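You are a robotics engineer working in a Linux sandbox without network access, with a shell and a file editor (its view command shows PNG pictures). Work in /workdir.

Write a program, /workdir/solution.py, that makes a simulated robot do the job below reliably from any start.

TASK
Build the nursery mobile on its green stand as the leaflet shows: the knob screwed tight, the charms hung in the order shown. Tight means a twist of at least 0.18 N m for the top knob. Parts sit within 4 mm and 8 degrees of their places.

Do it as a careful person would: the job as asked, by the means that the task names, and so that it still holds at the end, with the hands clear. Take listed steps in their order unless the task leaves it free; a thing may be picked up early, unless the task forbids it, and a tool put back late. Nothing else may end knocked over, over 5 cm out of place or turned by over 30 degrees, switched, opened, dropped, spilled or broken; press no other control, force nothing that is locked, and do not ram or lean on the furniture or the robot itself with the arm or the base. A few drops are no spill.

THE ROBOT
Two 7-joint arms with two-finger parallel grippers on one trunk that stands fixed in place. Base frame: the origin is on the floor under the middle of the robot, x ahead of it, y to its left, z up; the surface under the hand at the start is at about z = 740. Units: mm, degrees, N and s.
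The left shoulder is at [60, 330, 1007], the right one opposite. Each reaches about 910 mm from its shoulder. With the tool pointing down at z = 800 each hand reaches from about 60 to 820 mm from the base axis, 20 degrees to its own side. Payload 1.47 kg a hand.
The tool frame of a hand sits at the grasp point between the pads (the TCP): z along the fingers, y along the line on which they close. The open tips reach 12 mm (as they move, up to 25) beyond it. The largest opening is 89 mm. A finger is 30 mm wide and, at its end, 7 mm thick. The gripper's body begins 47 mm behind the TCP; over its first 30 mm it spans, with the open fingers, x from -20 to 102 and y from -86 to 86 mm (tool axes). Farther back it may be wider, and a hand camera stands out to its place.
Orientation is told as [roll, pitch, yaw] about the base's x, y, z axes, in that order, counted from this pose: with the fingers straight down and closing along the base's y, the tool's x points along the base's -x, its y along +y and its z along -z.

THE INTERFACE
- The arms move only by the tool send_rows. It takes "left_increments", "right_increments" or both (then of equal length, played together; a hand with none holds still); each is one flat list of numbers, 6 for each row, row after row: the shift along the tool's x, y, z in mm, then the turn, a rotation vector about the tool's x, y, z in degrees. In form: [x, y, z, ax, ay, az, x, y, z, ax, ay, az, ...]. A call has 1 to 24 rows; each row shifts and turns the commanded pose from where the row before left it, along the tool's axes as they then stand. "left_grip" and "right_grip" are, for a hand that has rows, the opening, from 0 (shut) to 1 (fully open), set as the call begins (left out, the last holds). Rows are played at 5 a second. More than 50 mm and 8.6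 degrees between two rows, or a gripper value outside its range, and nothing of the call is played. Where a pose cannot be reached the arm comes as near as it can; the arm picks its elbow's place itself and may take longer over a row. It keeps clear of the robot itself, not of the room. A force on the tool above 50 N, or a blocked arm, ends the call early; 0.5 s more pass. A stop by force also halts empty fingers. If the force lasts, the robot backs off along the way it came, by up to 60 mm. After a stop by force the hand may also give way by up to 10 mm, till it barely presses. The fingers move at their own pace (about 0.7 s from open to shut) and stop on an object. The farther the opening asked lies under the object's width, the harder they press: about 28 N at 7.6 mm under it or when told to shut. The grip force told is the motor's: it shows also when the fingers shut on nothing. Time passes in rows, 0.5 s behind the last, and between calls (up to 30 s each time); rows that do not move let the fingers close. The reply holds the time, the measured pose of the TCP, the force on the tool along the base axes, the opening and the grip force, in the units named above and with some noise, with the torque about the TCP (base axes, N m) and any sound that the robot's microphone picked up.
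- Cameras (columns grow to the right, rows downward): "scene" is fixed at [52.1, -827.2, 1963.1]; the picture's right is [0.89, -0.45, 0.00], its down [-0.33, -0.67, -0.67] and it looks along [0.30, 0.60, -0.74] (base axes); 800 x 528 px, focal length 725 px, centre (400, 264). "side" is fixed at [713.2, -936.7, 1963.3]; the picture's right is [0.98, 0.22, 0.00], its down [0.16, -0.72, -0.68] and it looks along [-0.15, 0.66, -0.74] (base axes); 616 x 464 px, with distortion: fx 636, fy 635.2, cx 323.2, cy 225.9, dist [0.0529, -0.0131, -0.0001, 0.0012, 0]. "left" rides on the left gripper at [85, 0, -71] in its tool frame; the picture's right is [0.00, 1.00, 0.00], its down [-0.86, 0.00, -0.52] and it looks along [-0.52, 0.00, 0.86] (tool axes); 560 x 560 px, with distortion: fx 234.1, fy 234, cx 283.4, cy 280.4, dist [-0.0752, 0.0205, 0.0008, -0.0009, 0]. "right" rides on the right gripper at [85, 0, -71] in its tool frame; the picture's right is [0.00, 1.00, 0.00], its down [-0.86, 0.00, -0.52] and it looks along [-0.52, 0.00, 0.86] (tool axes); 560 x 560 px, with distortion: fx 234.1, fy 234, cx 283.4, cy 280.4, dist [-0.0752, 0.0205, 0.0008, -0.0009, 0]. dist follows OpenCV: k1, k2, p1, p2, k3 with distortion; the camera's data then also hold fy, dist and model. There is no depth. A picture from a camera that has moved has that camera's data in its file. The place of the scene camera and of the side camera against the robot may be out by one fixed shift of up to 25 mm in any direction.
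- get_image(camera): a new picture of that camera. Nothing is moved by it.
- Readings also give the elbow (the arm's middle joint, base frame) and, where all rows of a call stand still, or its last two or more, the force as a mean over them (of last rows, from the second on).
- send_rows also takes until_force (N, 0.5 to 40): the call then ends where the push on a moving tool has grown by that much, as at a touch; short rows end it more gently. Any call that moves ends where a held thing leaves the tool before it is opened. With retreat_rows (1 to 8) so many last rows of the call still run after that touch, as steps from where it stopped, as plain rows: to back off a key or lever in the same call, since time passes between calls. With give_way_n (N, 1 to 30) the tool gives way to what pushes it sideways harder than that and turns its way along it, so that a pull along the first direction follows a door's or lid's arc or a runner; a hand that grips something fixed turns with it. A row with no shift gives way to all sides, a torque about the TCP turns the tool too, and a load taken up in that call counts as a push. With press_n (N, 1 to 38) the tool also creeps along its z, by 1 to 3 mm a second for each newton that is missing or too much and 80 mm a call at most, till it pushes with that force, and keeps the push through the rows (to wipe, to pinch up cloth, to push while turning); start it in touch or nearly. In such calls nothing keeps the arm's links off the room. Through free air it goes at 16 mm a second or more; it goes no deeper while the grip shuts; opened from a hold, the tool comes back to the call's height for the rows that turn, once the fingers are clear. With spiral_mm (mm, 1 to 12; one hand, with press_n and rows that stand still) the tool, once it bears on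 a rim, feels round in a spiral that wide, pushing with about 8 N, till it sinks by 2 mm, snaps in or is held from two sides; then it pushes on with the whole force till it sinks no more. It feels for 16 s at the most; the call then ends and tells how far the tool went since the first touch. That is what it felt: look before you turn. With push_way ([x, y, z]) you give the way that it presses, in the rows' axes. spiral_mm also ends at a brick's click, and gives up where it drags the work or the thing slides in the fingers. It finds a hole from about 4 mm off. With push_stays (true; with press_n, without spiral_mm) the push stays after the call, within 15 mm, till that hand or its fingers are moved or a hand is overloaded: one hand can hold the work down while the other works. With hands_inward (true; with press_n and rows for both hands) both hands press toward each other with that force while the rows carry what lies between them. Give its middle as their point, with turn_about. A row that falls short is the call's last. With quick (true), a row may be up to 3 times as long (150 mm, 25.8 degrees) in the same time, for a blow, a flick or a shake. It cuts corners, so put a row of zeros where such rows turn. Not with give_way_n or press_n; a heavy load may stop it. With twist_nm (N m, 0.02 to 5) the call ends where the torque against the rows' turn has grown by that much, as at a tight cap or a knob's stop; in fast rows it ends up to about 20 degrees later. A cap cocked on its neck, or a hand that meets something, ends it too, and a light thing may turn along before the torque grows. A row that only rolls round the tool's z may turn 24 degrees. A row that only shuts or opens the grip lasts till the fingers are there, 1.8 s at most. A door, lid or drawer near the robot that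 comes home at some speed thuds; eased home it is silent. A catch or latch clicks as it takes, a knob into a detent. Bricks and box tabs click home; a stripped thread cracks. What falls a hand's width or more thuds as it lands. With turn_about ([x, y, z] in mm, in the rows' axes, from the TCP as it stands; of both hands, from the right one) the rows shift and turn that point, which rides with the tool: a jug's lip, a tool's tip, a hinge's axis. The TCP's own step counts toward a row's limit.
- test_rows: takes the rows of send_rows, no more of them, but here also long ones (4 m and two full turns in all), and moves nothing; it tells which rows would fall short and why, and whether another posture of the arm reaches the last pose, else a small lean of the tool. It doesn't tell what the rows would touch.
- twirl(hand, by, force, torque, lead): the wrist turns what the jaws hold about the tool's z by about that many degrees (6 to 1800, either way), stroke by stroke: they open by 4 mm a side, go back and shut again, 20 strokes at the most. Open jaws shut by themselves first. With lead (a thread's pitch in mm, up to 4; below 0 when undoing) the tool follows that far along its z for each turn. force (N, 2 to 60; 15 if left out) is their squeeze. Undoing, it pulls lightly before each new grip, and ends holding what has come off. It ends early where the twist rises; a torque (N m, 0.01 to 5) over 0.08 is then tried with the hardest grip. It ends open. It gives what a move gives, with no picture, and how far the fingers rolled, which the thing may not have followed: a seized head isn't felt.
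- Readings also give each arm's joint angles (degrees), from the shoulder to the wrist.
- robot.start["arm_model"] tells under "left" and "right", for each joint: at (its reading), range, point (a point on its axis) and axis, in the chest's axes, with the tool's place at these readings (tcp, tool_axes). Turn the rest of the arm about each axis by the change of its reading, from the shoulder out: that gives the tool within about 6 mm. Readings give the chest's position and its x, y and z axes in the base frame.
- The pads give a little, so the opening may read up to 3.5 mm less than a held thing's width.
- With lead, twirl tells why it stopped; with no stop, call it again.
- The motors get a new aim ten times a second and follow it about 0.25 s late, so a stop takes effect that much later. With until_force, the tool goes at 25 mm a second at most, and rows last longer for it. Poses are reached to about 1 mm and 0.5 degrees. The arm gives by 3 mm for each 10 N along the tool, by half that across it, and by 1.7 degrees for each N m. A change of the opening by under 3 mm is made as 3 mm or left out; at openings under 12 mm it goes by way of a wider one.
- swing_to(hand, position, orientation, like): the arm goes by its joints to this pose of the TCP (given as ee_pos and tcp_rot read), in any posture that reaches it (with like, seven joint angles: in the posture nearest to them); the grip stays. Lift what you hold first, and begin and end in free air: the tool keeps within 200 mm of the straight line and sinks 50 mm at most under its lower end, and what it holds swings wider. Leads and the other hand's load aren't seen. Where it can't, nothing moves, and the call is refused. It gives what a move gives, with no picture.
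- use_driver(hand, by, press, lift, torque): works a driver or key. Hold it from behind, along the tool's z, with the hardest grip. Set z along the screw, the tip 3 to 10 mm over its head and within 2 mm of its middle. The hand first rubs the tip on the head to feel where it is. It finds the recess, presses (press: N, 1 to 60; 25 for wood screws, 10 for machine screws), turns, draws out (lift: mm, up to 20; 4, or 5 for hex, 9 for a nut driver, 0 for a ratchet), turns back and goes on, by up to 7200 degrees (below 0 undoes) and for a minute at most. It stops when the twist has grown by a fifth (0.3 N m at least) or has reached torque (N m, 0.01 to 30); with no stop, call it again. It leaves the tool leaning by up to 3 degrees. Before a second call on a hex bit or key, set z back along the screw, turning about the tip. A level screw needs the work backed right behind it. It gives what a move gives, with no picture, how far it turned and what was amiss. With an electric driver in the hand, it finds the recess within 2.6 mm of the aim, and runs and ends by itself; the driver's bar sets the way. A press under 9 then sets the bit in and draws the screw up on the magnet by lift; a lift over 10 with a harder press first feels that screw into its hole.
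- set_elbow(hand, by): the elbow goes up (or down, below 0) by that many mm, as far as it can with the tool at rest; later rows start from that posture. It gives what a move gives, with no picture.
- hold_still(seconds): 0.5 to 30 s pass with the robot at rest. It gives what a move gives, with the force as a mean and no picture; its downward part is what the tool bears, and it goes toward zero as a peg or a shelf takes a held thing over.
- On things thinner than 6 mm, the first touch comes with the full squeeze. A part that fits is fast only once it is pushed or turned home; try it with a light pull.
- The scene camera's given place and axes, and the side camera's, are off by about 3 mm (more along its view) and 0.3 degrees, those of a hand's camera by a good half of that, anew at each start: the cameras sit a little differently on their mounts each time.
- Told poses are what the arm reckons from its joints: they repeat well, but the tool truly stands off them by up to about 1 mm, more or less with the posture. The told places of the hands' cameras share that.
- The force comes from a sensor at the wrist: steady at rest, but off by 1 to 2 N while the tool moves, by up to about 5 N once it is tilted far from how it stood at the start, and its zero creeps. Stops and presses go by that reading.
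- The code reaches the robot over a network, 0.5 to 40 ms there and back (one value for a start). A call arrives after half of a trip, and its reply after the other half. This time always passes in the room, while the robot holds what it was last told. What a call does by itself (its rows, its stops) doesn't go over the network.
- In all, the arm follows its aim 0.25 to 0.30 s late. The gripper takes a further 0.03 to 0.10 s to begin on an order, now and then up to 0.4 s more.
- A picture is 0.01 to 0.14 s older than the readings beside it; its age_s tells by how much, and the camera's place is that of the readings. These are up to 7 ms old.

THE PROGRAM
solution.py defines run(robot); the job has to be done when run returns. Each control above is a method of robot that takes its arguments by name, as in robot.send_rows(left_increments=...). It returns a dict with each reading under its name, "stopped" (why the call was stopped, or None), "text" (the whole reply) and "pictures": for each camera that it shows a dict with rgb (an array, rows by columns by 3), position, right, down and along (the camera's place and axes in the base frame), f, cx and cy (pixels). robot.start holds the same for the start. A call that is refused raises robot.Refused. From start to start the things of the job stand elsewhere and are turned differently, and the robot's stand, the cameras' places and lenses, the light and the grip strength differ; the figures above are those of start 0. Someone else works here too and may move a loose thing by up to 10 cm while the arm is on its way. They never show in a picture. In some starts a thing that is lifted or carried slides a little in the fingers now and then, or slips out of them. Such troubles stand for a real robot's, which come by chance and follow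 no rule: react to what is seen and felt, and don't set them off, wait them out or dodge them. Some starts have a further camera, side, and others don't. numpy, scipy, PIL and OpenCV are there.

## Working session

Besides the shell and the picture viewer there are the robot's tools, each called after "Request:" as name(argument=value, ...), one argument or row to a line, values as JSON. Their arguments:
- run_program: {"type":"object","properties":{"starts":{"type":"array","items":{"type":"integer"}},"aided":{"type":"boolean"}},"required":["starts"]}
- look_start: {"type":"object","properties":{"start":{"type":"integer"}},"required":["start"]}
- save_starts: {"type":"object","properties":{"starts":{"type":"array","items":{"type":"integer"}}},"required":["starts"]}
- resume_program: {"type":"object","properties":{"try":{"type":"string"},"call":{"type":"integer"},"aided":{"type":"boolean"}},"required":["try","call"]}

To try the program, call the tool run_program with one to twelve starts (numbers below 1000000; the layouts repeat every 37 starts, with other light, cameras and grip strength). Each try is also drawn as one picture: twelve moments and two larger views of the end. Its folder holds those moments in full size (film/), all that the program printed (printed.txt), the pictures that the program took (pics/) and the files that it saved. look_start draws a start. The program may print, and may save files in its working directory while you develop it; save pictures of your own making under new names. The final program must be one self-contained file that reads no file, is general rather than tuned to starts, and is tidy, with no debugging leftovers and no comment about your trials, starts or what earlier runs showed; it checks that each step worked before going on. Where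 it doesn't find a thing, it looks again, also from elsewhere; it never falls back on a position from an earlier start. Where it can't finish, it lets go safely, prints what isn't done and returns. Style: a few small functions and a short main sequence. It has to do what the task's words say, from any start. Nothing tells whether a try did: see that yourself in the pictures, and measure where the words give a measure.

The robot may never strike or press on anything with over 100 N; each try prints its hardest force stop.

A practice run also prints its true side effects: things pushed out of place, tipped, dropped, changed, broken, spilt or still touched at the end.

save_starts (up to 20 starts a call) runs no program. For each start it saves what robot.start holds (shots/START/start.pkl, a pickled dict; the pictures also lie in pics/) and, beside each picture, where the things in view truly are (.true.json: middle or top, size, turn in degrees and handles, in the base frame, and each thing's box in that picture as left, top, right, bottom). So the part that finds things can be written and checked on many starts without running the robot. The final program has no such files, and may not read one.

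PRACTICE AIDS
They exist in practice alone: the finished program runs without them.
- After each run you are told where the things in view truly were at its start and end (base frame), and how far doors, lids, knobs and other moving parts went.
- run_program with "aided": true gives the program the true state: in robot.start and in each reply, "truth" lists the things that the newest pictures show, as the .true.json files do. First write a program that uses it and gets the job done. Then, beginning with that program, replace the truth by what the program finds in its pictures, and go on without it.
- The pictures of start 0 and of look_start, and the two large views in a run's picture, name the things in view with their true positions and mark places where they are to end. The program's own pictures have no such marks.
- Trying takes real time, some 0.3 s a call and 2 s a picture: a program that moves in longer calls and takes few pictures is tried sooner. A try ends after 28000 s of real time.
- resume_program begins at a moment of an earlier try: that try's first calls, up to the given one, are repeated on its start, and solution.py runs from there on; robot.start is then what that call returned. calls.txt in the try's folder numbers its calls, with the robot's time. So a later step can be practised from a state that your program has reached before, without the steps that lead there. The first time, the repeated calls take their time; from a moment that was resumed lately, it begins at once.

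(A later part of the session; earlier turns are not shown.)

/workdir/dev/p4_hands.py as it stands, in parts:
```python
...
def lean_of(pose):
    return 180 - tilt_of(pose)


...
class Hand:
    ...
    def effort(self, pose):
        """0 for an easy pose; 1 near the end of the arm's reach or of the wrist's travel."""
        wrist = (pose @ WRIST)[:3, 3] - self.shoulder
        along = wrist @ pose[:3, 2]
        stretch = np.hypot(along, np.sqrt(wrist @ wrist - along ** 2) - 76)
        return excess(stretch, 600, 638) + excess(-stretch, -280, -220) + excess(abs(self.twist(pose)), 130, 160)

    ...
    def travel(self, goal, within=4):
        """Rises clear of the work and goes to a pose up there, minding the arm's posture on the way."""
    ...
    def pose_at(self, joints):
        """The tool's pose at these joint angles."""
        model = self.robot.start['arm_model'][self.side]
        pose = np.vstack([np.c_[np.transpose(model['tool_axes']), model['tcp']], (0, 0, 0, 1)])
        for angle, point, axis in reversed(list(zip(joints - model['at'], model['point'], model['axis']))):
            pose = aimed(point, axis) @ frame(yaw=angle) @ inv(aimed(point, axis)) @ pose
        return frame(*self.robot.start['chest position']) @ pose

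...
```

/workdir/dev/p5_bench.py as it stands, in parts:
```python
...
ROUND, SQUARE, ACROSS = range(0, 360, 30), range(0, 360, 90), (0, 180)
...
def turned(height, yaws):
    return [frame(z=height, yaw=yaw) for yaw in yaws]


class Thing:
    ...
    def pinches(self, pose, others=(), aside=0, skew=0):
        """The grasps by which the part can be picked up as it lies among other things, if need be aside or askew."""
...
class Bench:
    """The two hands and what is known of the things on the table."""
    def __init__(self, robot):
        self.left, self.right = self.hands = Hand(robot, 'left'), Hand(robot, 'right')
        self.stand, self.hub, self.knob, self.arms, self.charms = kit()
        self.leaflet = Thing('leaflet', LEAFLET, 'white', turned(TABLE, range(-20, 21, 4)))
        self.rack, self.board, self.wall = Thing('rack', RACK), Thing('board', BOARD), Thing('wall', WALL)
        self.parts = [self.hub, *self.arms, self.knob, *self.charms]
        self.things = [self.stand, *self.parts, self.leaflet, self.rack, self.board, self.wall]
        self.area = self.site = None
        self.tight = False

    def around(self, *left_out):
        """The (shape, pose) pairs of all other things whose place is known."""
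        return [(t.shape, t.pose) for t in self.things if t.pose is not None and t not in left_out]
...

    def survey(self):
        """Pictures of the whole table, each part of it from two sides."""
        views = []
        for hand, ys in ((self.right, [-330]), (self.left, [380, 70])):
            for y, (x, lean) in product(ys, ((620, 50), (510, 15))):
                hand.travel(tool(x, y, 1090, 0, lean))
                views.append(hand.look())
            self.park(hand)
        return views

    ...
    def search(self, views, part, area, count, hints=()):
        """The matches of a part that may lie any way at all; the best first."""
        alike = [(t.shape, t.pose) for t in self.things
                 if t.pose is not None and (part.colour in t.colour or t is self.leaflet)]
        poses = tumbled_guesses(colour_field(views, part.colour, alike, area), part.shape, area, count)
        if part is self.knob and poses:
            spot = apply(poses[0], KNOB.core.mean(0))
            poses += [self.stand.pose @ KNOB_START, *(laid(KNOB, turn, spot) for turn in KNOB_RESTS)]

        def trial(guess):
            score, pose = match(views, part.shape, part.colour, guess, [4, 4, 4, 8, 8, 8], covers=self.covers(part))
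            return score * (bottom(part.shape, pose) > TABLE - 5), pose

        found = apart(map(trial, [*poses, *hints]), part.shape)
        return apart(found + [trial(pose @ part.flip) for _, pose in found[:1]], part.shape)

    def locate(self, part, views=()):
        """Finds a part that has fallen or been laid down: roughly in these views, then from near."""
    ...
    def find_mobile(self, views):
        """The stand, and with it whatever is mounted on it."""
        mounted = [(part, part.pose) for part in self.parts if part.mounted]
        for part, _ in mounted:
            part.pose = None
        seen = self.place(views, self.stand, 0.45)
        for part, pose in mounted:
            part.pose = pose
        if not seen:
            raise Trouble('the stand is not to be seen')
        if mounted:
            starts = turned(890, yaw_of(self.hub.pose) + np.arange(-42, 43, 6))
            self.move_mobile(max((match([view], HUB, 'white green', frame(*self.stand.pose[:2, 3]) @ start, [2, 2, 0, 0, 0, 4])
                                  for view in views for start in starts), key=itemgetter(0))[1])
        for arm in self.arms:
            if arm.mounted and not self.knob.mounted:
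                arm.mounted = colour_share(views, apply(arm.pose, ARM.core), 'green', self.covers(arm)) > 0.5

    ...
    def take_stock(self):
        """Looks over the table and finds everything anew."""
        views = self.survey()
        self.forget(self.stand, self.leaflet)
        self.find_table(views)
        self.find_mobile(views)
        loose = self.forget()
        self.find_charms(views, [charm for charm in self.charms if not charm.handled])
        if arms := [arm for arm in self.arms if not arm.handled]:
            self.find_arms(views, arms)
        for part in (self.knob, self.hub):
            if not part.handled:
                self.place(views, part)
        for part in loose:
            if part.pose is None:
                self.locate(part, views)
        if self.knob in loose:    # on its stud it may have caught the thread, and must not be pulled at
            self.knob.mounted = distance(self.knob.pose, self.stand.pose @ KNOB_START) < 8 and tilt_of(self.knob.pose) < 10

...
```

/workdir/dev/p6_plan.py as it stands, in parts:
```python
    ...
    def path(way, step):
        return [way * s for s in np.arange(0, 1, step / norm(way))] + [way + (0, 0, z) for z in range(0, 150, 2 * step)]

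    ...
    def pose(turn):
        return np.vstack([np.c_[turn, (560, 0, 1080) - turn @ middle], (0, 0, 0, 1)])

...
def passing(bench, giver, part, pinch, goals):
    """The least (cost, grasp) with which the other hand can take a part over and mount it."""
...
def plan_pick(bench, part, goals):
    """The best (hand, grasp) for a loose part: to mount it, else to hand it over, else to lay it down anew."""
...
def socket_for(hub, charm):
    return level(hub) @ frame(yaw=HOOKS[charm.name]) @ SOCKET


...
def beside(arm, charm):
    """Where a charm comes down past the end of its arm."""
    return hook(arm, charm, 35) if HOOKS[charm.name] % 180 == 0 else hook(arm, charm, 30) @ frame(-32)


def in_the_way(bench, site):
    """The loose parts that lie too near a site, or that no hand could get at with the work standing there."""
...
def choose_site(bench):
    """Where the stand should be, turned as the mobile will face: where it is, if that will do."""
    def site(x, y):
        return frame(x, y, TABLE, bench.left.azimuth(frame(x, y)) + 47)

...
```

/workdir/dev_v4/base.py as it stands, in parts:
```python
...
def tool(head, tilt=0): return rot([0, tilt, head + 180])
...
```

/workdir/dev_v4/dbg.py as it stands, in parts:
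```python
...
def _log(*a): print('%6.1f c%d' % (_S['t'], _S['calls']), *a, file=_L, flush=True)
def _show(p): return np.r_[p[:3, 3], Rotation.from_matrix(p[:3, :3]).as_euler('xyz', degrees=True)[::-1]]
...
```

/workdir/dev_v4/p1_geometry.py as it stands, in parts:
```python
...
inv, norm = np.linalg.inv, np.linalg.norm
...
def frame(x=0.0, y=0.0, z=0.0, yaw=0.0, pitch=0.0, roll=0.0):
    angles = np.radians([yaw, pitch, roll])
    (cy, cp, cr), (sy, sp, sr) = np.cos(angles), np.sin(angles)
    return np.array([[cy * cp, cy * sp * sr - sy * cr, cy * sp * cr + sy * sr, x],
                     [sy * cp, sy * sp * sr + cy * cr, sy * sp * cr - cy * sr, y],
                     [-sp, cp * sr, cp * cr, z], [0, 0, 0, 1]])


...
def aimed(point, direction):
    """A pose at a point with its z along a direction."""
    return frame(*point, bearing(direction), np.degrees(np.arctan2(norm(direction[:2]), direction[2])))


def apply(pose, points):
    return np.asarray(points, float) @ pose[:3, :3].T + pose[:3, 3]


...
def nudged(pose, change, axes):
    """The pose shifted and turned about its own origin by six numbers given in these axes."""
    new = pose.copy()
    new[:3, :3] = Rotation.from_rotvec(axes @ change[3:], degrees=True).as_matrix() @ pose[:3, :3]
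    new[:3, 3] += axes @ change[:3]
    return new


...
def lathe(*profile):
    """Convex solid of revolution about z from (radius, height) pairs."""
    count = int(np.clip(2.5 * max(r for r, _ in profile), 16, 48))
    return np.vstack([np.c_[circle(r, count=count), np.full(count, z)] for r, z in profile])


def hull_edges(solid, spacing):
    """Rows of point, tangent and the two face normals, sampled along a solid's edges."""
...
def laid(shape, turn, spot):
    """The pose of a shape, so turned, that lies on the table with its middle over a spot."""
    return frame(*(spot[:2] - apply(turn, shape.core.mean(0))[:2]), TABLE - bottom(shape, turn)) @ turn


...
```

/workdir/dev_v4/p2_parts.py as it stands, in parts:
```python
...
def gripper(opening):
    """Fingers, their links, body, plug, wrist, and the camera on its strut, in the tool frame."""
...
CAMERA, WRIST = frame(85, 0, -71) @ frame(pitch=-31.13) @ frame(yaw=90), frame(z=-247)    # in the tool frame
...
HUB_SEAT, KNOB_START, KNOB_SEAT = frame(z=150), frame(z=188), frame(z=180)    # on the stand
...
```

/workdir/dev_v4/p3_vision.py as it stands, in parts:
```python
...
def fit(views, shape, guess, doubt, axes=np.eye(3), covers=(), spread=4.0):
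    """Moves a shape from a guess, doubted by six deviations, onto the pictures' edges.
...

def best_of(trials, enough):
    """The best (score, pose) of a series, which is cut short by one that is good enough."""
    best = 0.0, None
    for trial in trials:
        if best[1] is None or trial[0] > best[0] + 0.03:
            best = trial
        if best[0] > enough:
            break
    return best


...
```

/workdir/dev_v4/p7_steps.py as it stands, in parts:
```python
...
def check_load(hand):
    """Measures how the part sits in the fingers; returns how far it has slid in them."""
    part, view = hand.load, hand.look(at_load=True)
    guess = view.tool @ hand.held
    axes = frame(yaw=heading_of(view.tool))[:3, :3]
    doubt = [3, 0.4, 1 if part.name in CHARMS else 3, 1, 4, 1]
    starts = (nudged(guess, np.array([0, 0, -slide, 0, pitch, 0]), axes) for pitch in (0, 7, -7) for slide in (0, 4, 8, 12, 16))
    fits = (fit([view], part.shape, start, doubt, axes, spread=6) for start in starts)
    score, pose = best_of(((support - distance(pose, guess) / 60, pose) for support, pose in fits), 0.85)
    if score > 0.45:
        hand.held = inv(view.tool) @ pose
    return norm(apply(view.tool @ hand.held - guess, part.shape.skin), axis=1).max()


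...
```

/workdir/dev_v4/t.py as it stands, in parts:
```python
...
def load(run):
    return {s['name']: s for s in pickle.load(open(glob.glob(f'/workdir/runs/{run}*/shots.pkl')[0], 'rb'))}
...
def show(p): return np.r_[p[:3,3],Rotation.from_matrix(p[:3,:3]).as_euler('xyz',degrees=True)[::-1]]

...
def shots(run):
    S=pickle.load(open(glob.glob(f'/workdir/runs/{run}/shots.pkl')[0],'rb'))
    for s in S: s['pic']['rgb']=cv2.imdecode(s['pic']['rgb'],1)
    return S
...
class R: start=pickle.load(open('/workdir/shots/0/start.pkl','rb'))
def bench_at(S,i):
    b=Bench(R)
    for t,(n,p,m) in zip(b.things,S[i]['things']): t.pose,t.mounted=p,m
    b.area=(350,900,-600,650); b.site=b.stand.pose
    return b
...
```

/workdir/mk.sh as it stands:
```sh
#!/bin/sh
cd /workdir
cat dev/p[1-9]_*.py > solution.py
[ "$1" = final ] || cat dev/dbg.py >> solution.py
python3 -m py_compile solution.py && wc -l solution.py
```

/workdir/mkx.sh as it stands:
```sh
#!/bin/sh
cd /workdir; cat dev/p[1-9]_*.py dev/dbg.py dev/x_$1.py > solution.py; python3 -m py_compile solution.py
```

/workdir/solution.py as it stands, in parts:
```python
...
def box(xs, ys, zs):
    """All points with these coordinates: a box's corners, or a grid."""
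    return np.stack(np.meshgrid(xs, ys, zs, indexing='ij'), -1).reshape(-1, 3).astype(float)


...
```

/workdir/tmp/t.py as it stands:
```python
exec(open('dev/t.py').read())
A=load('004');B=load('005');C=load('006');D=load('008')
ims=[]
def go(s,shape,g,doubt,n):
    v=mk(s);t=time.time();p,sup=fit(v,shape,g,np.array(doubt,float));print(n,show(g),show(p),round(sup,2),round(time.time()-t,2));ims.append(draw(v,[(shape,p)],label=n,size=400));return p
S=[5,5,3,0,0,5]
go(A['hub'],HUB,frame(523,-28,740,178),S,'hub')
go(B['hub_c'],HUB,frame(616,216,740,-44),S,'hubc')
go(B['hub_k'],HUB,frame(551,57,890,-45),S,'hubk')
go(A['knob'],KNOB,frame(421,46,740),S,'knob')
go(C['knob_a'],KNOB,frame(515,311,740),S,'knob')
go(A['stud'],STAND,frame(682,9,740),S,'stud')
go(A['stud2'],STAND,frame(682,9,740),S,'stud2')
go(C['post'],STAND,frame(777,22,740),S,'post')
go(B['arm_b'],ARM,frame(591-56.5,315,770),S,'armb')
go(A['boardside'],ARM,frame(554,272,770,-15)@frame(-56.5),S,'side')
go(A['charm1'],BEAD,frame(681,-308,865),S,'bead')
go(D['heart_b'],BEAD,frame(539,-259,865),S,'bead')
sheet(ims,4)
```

```bash
cd /workdir && cat dev/t.py && grep -E "stock" runs/039_start52/log.txt | sed -n 2,3p | cut -c1-700; ls runs/039_start52 shots | head -60
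```

```text
import pickle,sys,time,glob,json
for f in sorted(glob.glob('/workdir/dev/p[1-6]_*.py')): exec(open(f).read())
np.set_printoptions(suppress=True,precision=2,linewidth=200)
def load(run):
    return {s['name']: s for s in pickle.load(open(glob.glob(f'/workdir/runs/{run}*/shots.pkl')[0], 'rb'))}
def mk(s,off=(0,0,0),wood=None):
    r=s['read'];p=s['pic']['position']
    h=min(('left','right'),key=lambda h:np.linalg.norm(np.array(r[h+'_ee_pos'])-p))
    return View(s['pic'],r[h+'_gripper_width'],np.array(off,float),wood)
def draw(v,items,k=3,pad=14,label='',size=None):
    pts=[]
    for shape,pose in items:
        p,_=shape.outline(apply(inv(pose),v.eye[:3,3])); w=apply(pose,p); s=v.shows(w); pts.append(v.project(w[s]))
    a=np.vstack(pts)
    if len(a)==0: a=np.array([[100,100.],[400,400]])
    lo=np.maximum(a.min(0).astype(int)-pad,0);hi=np.minimum(a.max(0).astype(int)+pad,560)
    if size: k=min(size/(hi-lo))
    im=cv2.resize((v.rgb[lo[1]:hi[1],lo[0]:hi[0]]*255).astype(np.uint8),None,fx=k,fy=k,interpolation=cv2.INTER_CUBIC)
    for q in a: cv2.circle(im,tuple((((q-lo+.5)*k-.5)*16).round().astype(int)),14,(255,0,0),-1,cv2.LINE_AA,4)
    cv2.putText(im,label,(2,11),0,0.4,(255,255,0),1)
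    return im
def sheet(ims,cols,fn='/workdir/tmp/a.png'):
    h=max(i.shape[0] for i in ims);w=max(i.shape[1] for i in ims)
    W=np.zeros((h*((len(ims)+cols-1)//cols),w*cols,3),np.uint8)
    for k,i in enumerate(ims): W[k//cols*h:k//cols*h+i.shape[0],k%cols*w:k%cols*w+i.shape[1]]=i
    cv2.imwrite(fn,W[...,::-1])
def show(p): return np.r_[p[:3,3],Rotation.from_matrix(p[:3,:3]).as_euler('xyz',degrees=True)[::-1]]

def surveys():
    out={}
    for f in sorted(glob.glob('/workdir/runs/009_*')+glob.glob('/workdir/runs/01[01]_*'),key=lambda f:int(f.split('start')[1])):
        out[int(f.split('start')[1])]={s['name']:s for s in pickle.load(open(f+'/shots.pkl','rb'))}
    return out
def truth(n):
    T={}
    for f in glob.glob(f'/workdir/shots/{n%37}/pics/000_*.true.json'):
        for x in json.load(open(f))['things']:
            l=T.setdefault(x['name'],[])
            if not any(y['centre']==x['centre'] for y in l): l.append(x)
    return T

SH={'stand':STAND,'hub':HUB,'knob':KNOB,'arm':ARM,'leaflet':LEAFLET,'rack':RACK,'board':BOARD,'wall':WALL,**CHARMS}
def shots(run):
    S=pickle.load(open(glob.glob(f'/workdir/runs/{run}/shots.pkl')[0],'rb'))
    for s in S: s['pic']['rgb']=cv2.imdecode(s['pic']['rgb'],1)
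    return S
def vw(s): return View(s['pic'],s['opening'],s['offset'],s['wood'])
class R: start=pickle.load(open('/workdir/shots/0/start.pkl','rb'))
def bench_at(S,i):
    b=Bench(R)
    for t,(n,p,m) in zip(b.things,S[i]['things']): t.pose,t.mounted=p,m
    b.area=(350,900,-600,650); b.site=b.stand.pose
    return b
def case(run,i,name):
    S=shots(run); k=next(j for j in range(i+1,len(S)) if all(p is not None for n,p,m in S[j]['things'] if n==name))
    b=bench_at(S,k)
    for t,(n,p,m) in zip(b.things,S[i]['things']):
        if p is not None: t.pose=p
    return S,b,[t for t in b.parts if t.name==name][0]
 648.4 c367  stock stand [665 201 740  36] hub [665 201 890  36] arm [ 651  189  912 -141] arm [677 186 912 -54] arm [680 211 912  36] arm [655 216 912 125] knob [665 201 921  36] heart [ 528 -222  760   10] moon [ 547 -228  865   18] cloud [486 -40 865  18] star [ 527 -165  865   18] leaflet [864 403 740  -3] rack [ 516 -134  865   18] board [715 478 740 -20] wall [  0 725 740   0]
 962.0 c570  stock stand [666 201 740  36] hub [666 201 890  36] arm [ 651  190  912 -142] arm [677 186 912 -54] arm [680 211 912  36] arm [655 216 912 125] knob [665 201 921  36] heart [570 128 920  35] moon [ 461 -184  748  -32] cloud [486 -40 865  18] star [ 500 -282  758  178] leaflet [865 403 740  -3] rack [ 516 -134  865   18] board [715 478 740 -20] wall [  0 730 740   0]
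runs/039_start52:
calls.txt
film
film.png
log.txt
pics
printed.txt
shots.pkl
solution.py

shots:
0
1
10
11
12
13
14
15
16
17
18
19
2
20
21
22
23
24
25
26
27
28
29
3
30
31
32
33
34
35
36
4
5
6
7
8
9
```

```bash
cd /workdir && cat > tmp/m40.py <<'E'
exec(open('dev/t.py').read())
b=Bench(R)
def chain(h,joints):
    m=R.start['arm_model'][h.side]; pts=[]; T=np.eye(4)
    for a,p,ax in zip(np.array(joints)-m['at'],m['point'],m['axis']):
        pts.append(apply(T,p)+R.start['chest position'])
        T=T@aimed(p,ax)@frame(yaw=a)@inv(aimed(p,ax))
    return np.array(pts)
J=[12,68,45,72,67,-6,-115]
P=chain(b.left,J); print(P); t=b.left.pose_at(np.array(J,float)); print(show(t),(t@WRIST)[:3,3], b.left.effort(t), lean_of(t))
print(norm(P[3]-P[1]),norm(P[5]-P[3]))
for J in ([15,-10,0,108,0,60,0],[0,30,0,90,0,60,0]):
    P=chain(b.left,J); print(P); t=b.left.pose_at(np.array(J,float)); print(show(t),(t@WRIST)[:3,3])
E
python3 tmp/m40.py
```

```text
[[  60.1   330.   1006.9 ]
 [  60.1   330.   1006.9 ]
 [ 325.82  273.55 1116.63]
 [ 331.72  234.42 1082.27]
 [ 528.4   -25.57  951.69]
 [ 528.4   -25.57  951.69]
 [ 622.54  -41.89  873.68]]
[ 691.02 -147.13  791.98  -60.25  -56.91 -177.21] [578.02  26.36 926.67] 0.0 56.9559164851656
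297.6484172850444 351.17336174601866
[[  60.1   330.   1006.9 ]
 [  60.1   330.   1006.9 ]
 [  10.99  343.19 1295.43]
 [  60.84  329.86 1304.55]
 [ 398.87  239.24 1333.66]
 [ 398.87  239.24 1333.66]
 [ 502.13  211.53 1272.13]]
[ 556.29  196.97 1133.22  -15.01  -21.99 -179.99] [ 466.95  220.9  1362.25]
[[  60.1   330.   1006.9 ]
 [  60.1   330.   1006.9 ]
 [ 206.61  330.03 1260.61]
 [ 252.    330.05 1234.43]
 [ 587.39  330.02 1130.31]
 [ 587.39  330.02 1130.31]
 [ 663.47  329.97 1033.22]]
[ 663.43  329.92  883.42   -0.01    0.01 -180.  ] [ 663.47  329.91 1130.42]
```

```bash
cd /workdir && cp -r dev dev_v5 && cat tmp/m31.py && echo ------- && cat tmp/m32.py
```

```text
import os; os.environ['OMP_NUM_THREADS']=os.environ['OPENBLAS_NUM_THREADS']='1'
exec(open('/workdir/dev/t.py').read())
from multiprocessing import Pool
if not os.path.exists('tmp/ends.pkl'):
    E=[]
    for f in sorted(glob.glob('runs/03[268]_*')):
        S=pickle.load(open(f+'/shots.pkl','rb')); k=max(i for i,s in enumerate(S) if all(p is not None for n,p,m in s['things'] if n not in CHARMS)); E.append(dict(things=S[k]['things']))
    pickle.dump(E,open('tmp/ends.pkl','wb'))
E=pickle.load(open('tmp/ends.pkl','rb'))
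def make(seed):
    rng=np.random.default_rng(seed); b=bench_at(E,seed%len(E)); c=b.charms[rng.integers(4)]; c.mounted=False; c.handled=True
    for o in b.charms:
        if o is not c and not o.mounted: o.pose=None
    while True:
        if seed<1000: spot=apply(b.rack.pose,(rng.normal(-35,55),rng.uniform(-140,140),0))
        else: spot=apply(b.stand.pose,(*rng.normal(0,90,2),0))
        yaw,f=rng.uniform(0,360),rng.choice([0,180]); best=None
        oth=[(Shape(RACK.solids[:1],spacing=4),b.rack.pose),(Shape(STAND.solids[:1]),b.stand.pose)]
        for pitch in range(66,114,6):
            for roll in (0,15,-15):
                p=laid(c.shape,frame(yaw=yaw,pitch=pitch)@frame(yaw=f+roll),spot)
                while gap(c.shape,p,oth)<0: p=raised(p,1.5)
                z=apply(p,c.shape.core.mean(0))[2]
                if best is None or z<best[0]: best=z,p
        if gap(c.shape,best[1],b.around(c))>-0.5: c.pose=best[1]; return b,c
def cached(seed):
    fn=f'tmp/cases/{seed}.pkl'
    if not os.path.exists(fn):
        b,c=make(seed); pickle.dump(([dict(things=[(t.name,t.pose,t.mounted) for t in b.things])],c.name),open(fn,'wb'))
    S,name=pickle.load(open(fn,'rb')); b=bench_at(S,0); c=[t for t in b.charms if t.name==name][0]; c.handled=True
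    b.area=(b.leaflet.pose[0,3]-440,900,-600,650)
    return b,c
def one(seed):
    b,c=cached(seed); t=time.process_time()
    try: h,g=plan_pick(b,c,[beside(socket_for(b.hub.pose,c),c)]); r='exact' if g.exact else 'rough'
    except Trouble: r='none'
    return seed,r,time.process_time()-t
if __name__=='__main__':
    os.makedirs('tmp/cases',exist_ok=True)
    seeds=[int(a) for a in sys.argv[1:]] or [*range(120),*range(1000,1060)]
    res=Pool(2).map(one,seeds,1)
    print(Counter((s<1000,r) for s,r,_ in res),'cpu',np.percentile([t for *_,t in res],[50,90,100]))
    for s,r,_ in res:
        if r=='none':
            b,c=cached(s); ref=b.rack.pose if s<1000 else level(b.hub.pose)
            print(s,c.name,'at',c.pose[:3,3].round(),'bead',apply(inv(ref)@c.pose,(0,0,9)).round(),'plate',apply(inv(ref)@c.pose,(0,0,-68)).round())
-------
exec(open('tmp/m31.py').read().split("if __name__")[0])
SLACK=int(sys.argv[1])
seeds=[999,6,7,11,21,32,49,56,69,75,76,109,112,117,1014,1015,1019,1029,1035,1043,1046,1050]
res=Pool(2).map(one,seeds,1); print('left',[s for s,r,_ in res if r=='none'],'cpu %.0f'%max(t for *_,t in res))
```

```bash
cd /workdir && python3 - <<'E'
import sys; sys.path.insert(0,'dev'); from ed import sub
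sub('p2',"lathe((48, -250), (44, -150)),\n","lathe((46, -200), (44, -150)), lathe((90, -290), (115, -247), (90, -200)),\n")
E
time python3 tmp/m31.py
```

```text
Counter({(True, 'exact'): 80, (True, 'rough'): 39, (False, 'exact'): 33, (False, 'rough'): 25, (False, 'none'): 2, (True, 'none'): 1}) cpu [ 3.2   8.86 14.06]
109 cloud at [ 605. -227.  765.] bead [-10. 121. -99.] plate [  35.   59. -107.]
1014 cloud at [ 637. -146.  769.] bead [  40. -160. -118.] plate [  15.  -91. -142.]
1050 moon at [671.  72. 775.] bead [  20.   11. -114.] plate [  40.  -62. -122.]
real	6m37.233s
user	12m51.583s
sys	0m0.297s
```

```bash
cd /workdir && python3 - <<'E'
import sys; sys.path.insert(0,'dev'); from ed import sub
sub('p5','''        self.tight = False

''','''        self.tight = False
        self.fruitless = 0    # how many looks over the table in a row have missed something

''')
sub('p5','''    def survey(self):
        """Pictures of the whole table, each part of it from two sides."""
        views = []
''','''    def survey(self):
        """Pictures of the whole table, each part of it from two sides; from other places if the last ones did not do."""
        views, aside = [], (0, -70, 30)[self.fruitless % 3]
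''')
sub('p5','hand.travel(tool(x, y, 1090, 0, lean))','hand.travel(tool(x, y + aside, 1090, 0, lean))')
sub('p5','''        views = self.survey()
''','''        views = self.survey()
        self.fruitless += 1
''')
sub('p5','''                self.locate(part, views)
        if self.knob in loose:''','''                self.locate(part, views)
        self.fruitless = 0
        if self.knob in loose:''')
sub('p3','''def best_of(trials, enough):''','''def best_of(matches, enough):''')
sub('p3','''    for trial in trials:
        if best[1] is None or trial[0] > best[0] + 0.03:
            best = trial
''','''    for score, pose in matches:
        if best[1] is None or score > best[0] + 0.03:
            best = score, pose
''')
sub('p5','def trial(guess):','def refined(guess):')
sub('p5','map(trial, ','map(refined, ')
sub('p5','[trial(pose @ part.flip)','[refined(pose @ part.flip)')
sub('p5','starts = turned(890,','turns = turned(890,')
sub('p5','frame(*self.stand.pose[:2, 3]) @ start,','frame(*self.stand.pose[:2, 3]) @ turn,')
sub('p5','for view in views for start in starts)','for view in views for turn in turns)')
sub('p7','    starts = (nudged(guess','    seeds = (nudged(guess')
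sub('p7','fit([view], part.shape, start, doubt, axes, spread=6) for start in starts)','fit([view], part.shape, seed, doubt, axes, spread=6) for seed in seeds)')
E
cat > dev/x_surv.py <<'E'

def build(bench):
    for k in (1, 2):
        bench.fruitless = k
        bench.take_stock()
    _log('SITE', _show(choose_site(bench)))
E
./mkx.sh surv; grep -n "890" dev/p*.py | cut -c1-160
```

```text
dev/p5_bench.py:234:            turns = turned(890, yaw_of(self.hub.pose) + np.arange(-42, 43, 6))
dev/p7_steps.py:298:    bench.hub.pose = at_height(level(bench.hub.pose), 890)
```

Request:
run_program(
  starts=[52,60,69],
  aided=true,
)

```text
start 52: the program ran to its end; ended at 113 s after 80 calls; force stops 0; side effects: none; picture: runs/040_start52/film.png
truly, at the start (base frame, mm): mobile stand middle [699.0, 125.0, 835.0], turned -108.0 degrees; mobile hub middle [591.0, 295.0, 751.0], turned -155.0 degrees; mobile arm middle [740.0, 548.0, 766.0], turned -20.0 degrees; mobile arm middle [723.0, 501.0, 766.0], turned -20.0 degrees; mobile arm middle [706.0, 453.0, 766.0], turned -20.0 degrees; mobile arm middle [689.0, 406.0, 766.0], turned -20.0 degrees; star charm middle [527.0, -166.0, 828.0], turned -72.0 degrees; cloud charm middle [486.0, -40.0, 832.0], turned -72.0 degrees; moon charm middle [547.0, -228.0, 827.0], turned -72.0 degrees; heart charm middle [507.0, -103.0, 827.0], turned -72.0 degrees; top knob middle [523.0, 68.0, 756.0], turned 40.0 degrees; charm stand middle [507.0, -137.0, 804.0], turned -162.0 degrees
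truly, at the end (base frame, mm): mobile stand middle [699.0, 125.0, 835.0], turned -108.0 degrees; mobile hub middle [591.0, 295.0, 751.0], turned -155.0 degrees; mobile arm middle [740.0, 548.0, 766.0], turned -20.0 degrees; mobile arm middle [723.0, 501.0, 766.0], turned -20.0 degrees; mobile arm middle [706.0, 453.0, 766.0], turned -20.0 degrees; mobile arm middle [689.0, 406.0, 766.0], turned -20.0 degrees; star charm middle [527.0, -166.0, 828.0], turned -72.0 degrees; cloud charm middle [486.0, -40.0, 832.0], turned -72.0 degrees; moon charm middle [547.0, -228.0, 827.0], turned -72.0 degrees; heart charm middle [507.0, -103.0, 827.0], turned -72.0 degrees; top knob middle [523.0, 68.0, 756.0], turned 40.0 degrees; end knob middle [510.0, -626.0, 761.0], turned 28.0 degrees
not done: the hub is not in its place
not done: the arm is not in its place
not done: the arm is not in its place
not done: the arm is not in its place
not done: the arm is not in its place
not done: the knob is not in its place
not done: the heart is not in its place
not done: the moon is not in its place
not done: the cloud is not in its place
not done: the star is not in its place
not done: the knob is not tight

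start 60: the program ran to its end; ended at 116 s after 79 calls; force stops 0; side effects: none; picture: runs/040_start60/film.png
truly, at the start (base frame, mm): mobile stand middle [541.0, -54.0, 835.0], turned -140.0 degrees; mobile hub middle [584.0, 125.0, 751.0], turned -110.0 degrees; mobile arm middle [584.0, 395.0, 766.0], turned -12.0 degrees; mobile arm middle [574.0, 346.0, 766.0], turned -12.0 degrees; mobile arm middle [563.0, 297.0, 766.0], turned -12.0 degrees; mobile arm middle [553.0, 248.0, 766.0], turned -12.0 degrees; star charm middle [622.0, -392.0, 828.0], turned -89.0 degrees; cloud charm middle [620.0, -260.0, 832.0], turned -89.0 degrees; moon charm middle [623.0, -457.0, 827.0], turned -89.0 degrees; heart charm middle [621.0, -326.0, 827.0], turned -89.0 degrees; top knob middle [703.0, -35.0, 756.0], turned -135.0 degrees; end knob middle [510.0, -776.0, 761.0], turned 28.0 degrees; parts board middle [570.0, 321.0, 755.0], turned -102.0 degrees; knob rest middle [510.0, -810.0, 747.0], turned -90.0 degrees; ribbon rod middle [625.0, -809.0, 766.0], turned 90.0 degrees
truly, at the end (base frame, mm): mobile stand middle [541.0, -54.0, 835.0], turned -140.0 degrees; mobile hub middle [584.0, 125.0, 751.0], turned -110.0 degrees; mobile arm middle [584.0, 395.0, 766.0], turned -12.0 degrees; mobile arm middle [574.0, 346.0, 766.0], turned -12.0 degrees; mobile arm middle [563.0, 297.0, 766.0], turned -12.0 degrees; mobile arm middle [553.0, 248.0, 766.0], turned -12.0 degrees; star charm middle [622.0, -392.0, 828.0], turned -89.0 degrees; cloud charm middle [620.0, -260.0, 832.0], turned -89.0 degrees; moon charm middle [623.0, -457.0, 827.0], turned -89.0 degrees; heart charm middle [621.0, -326.0, 827.0], turned -89.0 degrees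; top knob middle [703.0, -35.0, 756.0], turned -135.0 degrees; charm stand middle [611.0, -359.0, 804.0], turned -179.0 degrees; parts board middle [570.0, 321.0, 755.0], turned -102.0 degrees
not done: the hub is not in its place
not done: the arm is not in its place
not done: the arm is not in its place
not done: the arm is not in its place
not done: the arm is not in its place
not done: the knob is not in its place
not done: the heart is not in its place
not done: the moon is not in its place
not done: the cloud is not in its place
not done: the star is not in its place
not done: the knob is not tight

start 69: the program ran to its end; ended at 114 s after 79 calls; force stops 0; side effects: none; picture: runs/040_start69/film.png
truly, at the start (base frame, mm): mobile stand middle [660.0, -36.0, 835.0], turned 113.0 degrees; mobile hub middle [507.0, 129.0, 751.0], turned -26.0 degrees; mobile arm middle [637.0, 300.0, 766.0], turned 10.0 degrees; mobile arm middle [646.0, 251.0, 766.0], turned 10.0 degrees; mobile arm middle [655.0, 202.0, 766.0], turned 10.0 degrees; mobile arm middle [664.0, 153.0, 766.0], turned 10.0 degrees; star charm middle [659.0, -346.0, 828.0], turned -109.0 degrees; cloud charm middle [702.0, -221.0, 832.0], turned -109.0 degrees; moon charm middle [637.0, -408.0, 827.0], turned -109.0 degrees; heart charm middle [680.0, -283.0, 827.0], turned -109.0 degrees; top knob middle [507.0, -67.0, 756.0], turned 142.0 degrees; end knob middle [510.0, -776.0, 761.0], turned 28.0 degrees; knob rest middle [510.0, -810.0, 747.0], turned -90.0 degrees; ribbon rod middle [625.0, -809.0, 766.0], turned 90.0 degrees
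truly, at the end (base frame, mm): mobile stand middle [660.0, -36.0, 835.0], turned 113.0 degrees; mobile hub middle [507.0, 129.0, 751.0], turned -26.0 degrees; mobile arm middle [637.0, 300.0, 766.0], turned 10.0 degrees; mobile arm middle [646.0, 251.0, 766.0], turned 10.0 degrees; mobile arm middle [655.0, 202.0, 766.0], turned 10.0 degrees; mobile arm middle [664.0, 153.0, 766.0], turned 10.0 degrees; star charm middle [659.0, -346.0, 828.0], turned -109.0 degrees; cloud charm middle [702.0, -221.0, 832.0], turned -109.0 degrees; moon charm middle [637.0, -408.0, 827.0], turned -109.0 degrees; heart charm middle [680.0, -283.0, 827.0], turned -109.0 degrees; top knob middle [507.0, -67.0, 756.0], turned 142.0 degrees
not done: the hub is not in its place
not done: the arm is not in its place
not done: the arm is not in its place
not done: the arm is not in its place
not done: the arm is not in its place
not done: the knob is not in its place
not done: the heart is not in its place
not done: the moon is not in its place
not done: the cloud is not in its place
not done: the star is not in its place
not done: the knob is not tight
```

```bash
cd /workdir && grep -hE "stock|TROUBLE|EXC" runs/040_start*/log.txt | sed -E 's/ +/ /g; s/leaflet.*//' | cut -c1-330; cat > tmp/m41.py <<'E'
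import os; os.environ['OMP_NUM_THREADS']=os.environ['OPENBLAS_NUM_THREADS']='1'
import sys
src=open('/workdir/dev/t.py').read().replace('/workdir/dev/p','/workdir/'+sys.argv[1]+'/p'); exec(src)
for f in sorted(glob.glob('runs/03[68]_*')):
    S=pickle.load(open(f+'/shots.pkl','rb')); k=min(i for i,s in enumerate(S) if all(p is not None for n,p,m in s['things']))
    b=bench_at(S,k); import re
    b.area=(float(re.search(r'front ([\d.]+)',open(f+'/log.txt').read()).group(1)),900,-600,b.wall.pose[1,3])
    b.site=choose_site(b); out=[f[-8:],b.site[:2,3].round(),[p.name for p in in_the_way(b,b.site)]]
    for p,goals in ((b.hub,[b.site@HUB_SEAT@frame(yaw=y) for y in SQUARE]),(b.knob,[b.site@KNOB_START@frame(yaw=y) for y in ROUND])):
        h,g=plan_pick(b,p,goals); out+=[h.side,round(lean_of(p.pose@g.pose)),g.proper]
    for c in b.charms[:2]:
        c.pose=laid(c.shape,frame(yaw=40,pitch=90),np.array([560,-450.]))
        out+=[[round(min(passing(b,h,c,g,[beside(socket_for(b.site@HUB_SEAT,c),c)])[0] for g in [g for g in c.pinches(c.pose) if g.exact][:4]),1) for h in b.hands]]
    print(*out,flush=True)
E
(python3 tmp/m41.py dev > tmp/n.txt 2>&1 & python3 tmp/m41.py dev_v5 > tmp/o.txt 2>&1; wait); sed 's/np.float64//g' -i tmp/n.txt tmp/o.txt; wc -l tmp/n.txt; diff tmp/o.txt tmp/n.txt; head -3 tmp/n.txt
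```

```text
 34.5 c31 stock stand [700 129 740 0] hub [591 296 740 25] arm [671 520 770 -20] arm [654 473 770 -20] arm [636 426 770 -20] arm [687 569 770 -20] knob [522 69 740 0] heart [ 506 -102 865 18] moon [ 546 -228 865 18] cloud [486 -40 865 18] star [ 526 -165 865 18] 
 72.9 c56 stock stand [700 130 740 0] hub [591 296 740 25] arm [636 426 770 -20] arm [687 567 770 -20] arm [654 474 770 -20] arm [670 520 770 -20] knob [522 69 740 -1] heart [ 507 -102 865 18] moon [ 548 -228 865 18] cloud [487 -39 865 18] star [ 527 -165 865 18] 
 112.8 c80 stock stand [700 129 740 0] hub [592 296 740 25] arm [671 520 770 -20] arm [637 426 770 -20] arm [653 473 770 -20] arm [687 569 770 -20] knob [522 69 740 -2] heart [ 506 -103 865 18] moon [ 546 -228 865 18] cloud [486 -40 865 18] star [ 526 -165 865 18] 
 34.8 c31 stock stand [541 -51 740 0] hub [584 125 740 69] arm [528 407 770 -12] arm [518 358 770 -12] arm [508 308 770 -12] arm [497 260 770 -12] knob [703 -33 740 0] heart [ 621 -325 865 1] moon [ 623 -457 865 1] cloud [ 621 -259 865 1] star [ 622 -391 865 1] 
 74.5 c55 stock stand [540 -55 740 0] hub [584 125 740 70] arm [517 357 770 -12] arm [507 308 770 -12] arm [528 406 770 -12] arm [497 258 770 -12] knob [702 -35 740 0] heart [ 621 -326 865 1] moon [ 622 -458 865 1] cloud [ 620 -260 865 1] star [ 622 -392 865 1] 
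 116.4 c79 stock stand [541 -52 740 0] hub [583 125 740 70] arm [528 407 770 -12] arm [519 356 770 -12] arm [497 260 770 -12] arm [507 309 770 -12] knob [701 -32 740 -2] heart [ 622 -326 865 1] moon [ 623 -458 865 1] cloud [ 621 -260 865 1] star [ 623 -392 865 1] 
 34.4 c31 stock stand [662 -34 740 2] hub [508 131 740 64] arm [610 145 770 10] arm [583 291 770 10] arm [600 195 770 11] arm [592 241 770 10] knob [509 -69 740 6] heart [ 680 -284 865 -19] moon [ 636 -409 865 -19] cloud [ 702 -222 865 -19] star [ 658 -346 865 -19] 
 74.4 c55 stock stand [661 -34 740 -3] hub [508 130 740 64] arm [592 242 770 11] arm [583 291 770 10] arm [601 192 770 10] arm [609 145 770 11] knob [509 -66 740 -5] heart [ 683 -282 865 -19] moon [ 640 -407 865 -19] cloud [ 705 -220 865 -19] star [ 662 -345 865 -19] 
 114.0 c79 stock stand [663 -38 740 2] hub [507 131 740 64] arm [610 144 770 10] arm [600 194 770 10] arm [583 290 770 10] arm [590 244 770 10] knob [510 -68 740 -3] heart [ 681 -284 865 -19] moon [ 637 -409 865 -19] cloud [ 703 -222 865 -19] star [ 659 -346 865 -19] 
20 tmp/n.txt
1,20c1,20
< _start88 [535. -20.] [] left 0 True left 0 True [(0.1), (0.1)] [(0.1), (0.1)]
< _start89 [670. 200.] [] left 0 True left 0 True [(0.1), (0.1)] [(0.4), (0.1)]
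< _start90 [560.  20.] [] right 0 True left 0 True [(0.1), (0.1)] [(0.1), (0.1)]
< _start91 [560. 100.] [] left 0 True left 30 True [(0.1), (0.1)] [(0.1), (0.1)]
< _start92 [640. 140.] ['knob'] left 30 True left 0 True [(0.1), (0.1)] [(0.3), (0.1)]
< _start93 [550. -71.] [] left 0 True left 0 True [(0.1), (0.1)] [(0.1), (0.1)]
< _start94 [653.  68.] [] left 15 True left 15 True [(0.1), (0.1)] [(0.3), (0.1)]
< _start95 [530.  60.] [] left 0 True left 0 True [(0.1), (0.1)] [(0.1), (0.1)]
< _start96 [614. -19.] [] left 15 True left 15 True [(0.1), (0.1)] [(0.1), (0.1)]
< _start97 [540. -54.] ['knob'] left 0 True right 15 True [(0.1), (0.1)] [(0.1), (0.1)]
< start100 [645. 140.] [] left 0 True left 0 True [(0.1), (0.1)] [(0.3), (0.1)]
< start101 [483.  84.] [] left 0 True left 0 True [(0.1), (0.1)] [(0.1), (0.1)]
< start102 [440. -60.] [] right 0 True left 0 True [(0.1), (0.1)] [(0.1), (0.1)]
< start103 [600.  40.] [] left 0 True left 0 True [(0.1), (0.1)] [(0.1), (0.1)]
< start104 [530.   0.] [] left 0 True right 0 True [(0.1), (0.1)] [(0.1), (0.1)]
< start105 [605. 140.] [] left 0 True left 0 True [(0.1), (0.1)] [(0.3), (0.1)]
< start106 [550. -40.] ['knob'] left 0 True right 0 True [(0.1), (0.1)] [(0.1), (0.1)]
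< start107 [530. -20.] [] left 0 True left 0 True [(0.1), (0.1)] [(0.1), (0.1)]
< _start98 [658.  81.] [] left 15 True left 15 True [(0.1), (0.1)] [(0.3), (0.1)]
< _start99 [575.   0.] [] left 0 True left 0 True [(0.1), (0.1)] [(0.1), (0.1)]
---
> _start88 [535. -20.] [] left 0 True left 0 True [(0.0), (0.1)] [(0.0), (0.0)]
> _start89 [670. 200.] [] left 0 True left 0 True [(0.0), (0.1)] [(0.4), (0.0)]
> _start90 [560.  20.] [] right 0 True left 0 True [(0.0), (0.1)] [(0.1), (0.0)]
> _start91 [560. 100.] [] left 0 True left 30 True [(0.0), (0.1)] [(0.1), (0.0)]
> _start92 [640. 140.] ['knob'] left 30 True left 0 True [(0.0), (0.1)] [(0.2), (0.0)]
> _start93 [550. -71.] [] left 0 True left 0 True [(0.0), (0.1)] [(0.0), (0.0)]
> _start94 [653.  68.] [] left 15 True left 15 True [(0.0), (0.1)] [(0.2), (0.0)]
> _start95 [530.  60.] [] left 0 True left 0 True [(0.0), (0.1)] [(0.1), (0.0)]
> _start96 [614. -19.] [] left 15 True left 15 True [(0.0), (0.1)] [(0.1), (0.0)]
> _start97 [540. -54.] ['knob'] left 0 True right 15 True [(0.0), (0.1)] [(0.0), (0.0)]
> start100 [645. 140.] [] left 0 True left 0 True [(0.0), (0.1)] [(0.2), (0.0)]
> start101 [483.  84.] [] left 0 True left 0 True [(0.0), (0.1)] [(0.1), (0.0)]
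> start102 [440. -60.] [] right 0 True left 0 True [(0.1), (0.1)] [(0.1), (0.0)]
> start103 [600.  40.] [] left 0 True left 0 True [(0.0), (0.1)] [(0.1), (0.0)]
> start104 [530.   0.] [] left 0 True right 0 True [(0.0), (0.1)] [(0.0), (0.0)]
> start105 [605. 140.] [] left 0 True left 0 True [(0.0), (0.1)] [(0.2), (0.0)]
> start106 [550. -40.] ['knob'] left 0 True right 0 True [(0.0), (0.1)] [(0.0), (0.0)]
> start107 [530. -20.] [] left 0 True left 0 True [(0.0), (0.1)] [(0.0), (0.0)]
> _start98 [658.  81.] [] left 15 True left 15 True [(0.0), (0.1)] [(0.2), (0.0)]
> _start99 [575.   0.] [] left 0 True left 0 True [(0.0), (0.1)] [(0.0), (0.0)]
_start88 [535. -20.] [] left 0 True left 0 True [(0.0), (0.1)] [(0.0), (0.0)]
_start89 [670. 200.] [] left 0 True left 0 True [(0.0), (0.1)] [(0.4), (0.0)]
_start90 [560.  20.] [] right 0 True left 0 True [(0.0), (0.1)] [(0.1), (0.0)]
```

```bash
cd /workdir && for d in dev_v5 dev; do python3 - $d <<'E'
import sys
exec(open('/workdir/dev/t.py').read().replace('/workdir/dev/p','/workdir/'+sys.argv[1]+'/p'))
for o in (3,18,38,78,89):
    g=gripper(o); print(o,len(g.edges),len(g.skin),(g.skin[:,2]>-20).sum(),[len(hull_edges(s,8)) for s in g.solids], [len(p) for p in g.planes])
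E
done
```

```text
3 1088 363 32 [36, 36, 48, 48, 58, 58, 136, 52, 720, 48, 48] [6, 6, 6, 6, 6, 6, 6, 6, 50, 6, 6]
18 1092 364 31 [36, 36, 48, 48, 56, 56, 136, 52, 720, 48, 48] [6, 6, 6, 6, 6, 6, 6, 6, 50, 6, 6]
38 1092 364 32 [36, 36, 48, 48, 52, 52, 136, 52, 720, 48, 48] [6, 6, 6, 6, 6, 6, 6, 6, 50, 6, 6]
78 1088 363 24 [36, 36, 44, 44, 48, 48, 136, 52, 720, 48, 48] [6, 6, 6, 6, 6, 6, 6, 6, 50, 6, 6]
89 1088 363 24 [36, 36, 44, 44, 48, 48, 136, 52, 720, 48, 48] [6, 6, 6, 6, 6, 6, 6, 6, 50, 6, 6]
3 1520 380 26 [36, 36, 48, 48, 58, 58, 136, 52, 384, 816, 48, 48] [6, 6, 6, 6, 6, 6, 6, 6, 50, 98, 6, 6]
18 1524 381 24 [36, 36, 48, 48, 56, 56, 136, 52, 384, 816, 48, 48] [6, 6, 6, 6, 6, 6, 6, 6, 50, 98, 6, 6]
38 1524 381 24 [36, 36, 48, 48, 52, 52, 136, 52, 384, 816, 48, 48] [6, 6, 6, 6, 6, 6, 6, 6, 50, 98, 6, 6]
78 1520 380 17 [36, 36, 44, 44, 48, 48, 136, 52, 384, 816, 48, 48] [6, 6, 6, 6, 6, 6, 6, 6, 50, 98, 6, 6]
89 1520 380 16 [36, 36, 44, 44, 48, 48, 136, 52, 384, 816, 48, 48] [6, 6, 6, 6, 6, 6, 6, 6, 50, 98, 6, 6]
```

```bash
cd /workdir && python3 - <<'E'
import sys; sys.path.insert(0,'dev'); from ed import sub
sub('p1','def lathe(*profile):','def lathe(*profile, facets=48):')
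sub('p1','for r, _ in profile), 16, 48))','for r, _ in profile), 16, facets))')
sub('p2',"box((-58, -30), (-18, 18), (-120, -80)), lathe((46, -200), (44, -150)), lathe((90, -290), (115, -247), (90, -200)),\n",
 "box((-58, -30), (-18, 18), (-120, -80)),\n                  lathe((46, -200), (44, -150), facets=16), lathe((90, -290), (115, -247), (90, -200), facets=16),\n")
E
python3 - dev <<'E'
import sys
exec(open('/workdir/dev/t.py').read().replace('/workdir/dev/p','/workdir/'+sys.argv[1]+'/p'))
for o in (3,18,38,78,89):
    g=gripper(o); print(o,len(g.edges),len(g.skin),(g.skin[:,2]>-20).sum())
E
python3 tmp/m41.py dev > tmp/n.txt 2>&1; sed 's/np.float64//g' -i tmp/n.txt; diff tmp/o.txt tmp/n.txt && echo same; ./mk.sh final; python3 -m pyflakes solution.py 2>&1 | head; grep -nE "open\(|pickle|truth|_log|imwrite|TODO" solution.py; awk 'length>130' solution.py | wc -l
```

```text
3 940 314 32
18 944 315 31
38 944 315 32
78 940 314 24
89 940 314 24
same
1689 solution.py
python3.13: No module named pyflakes
3
```

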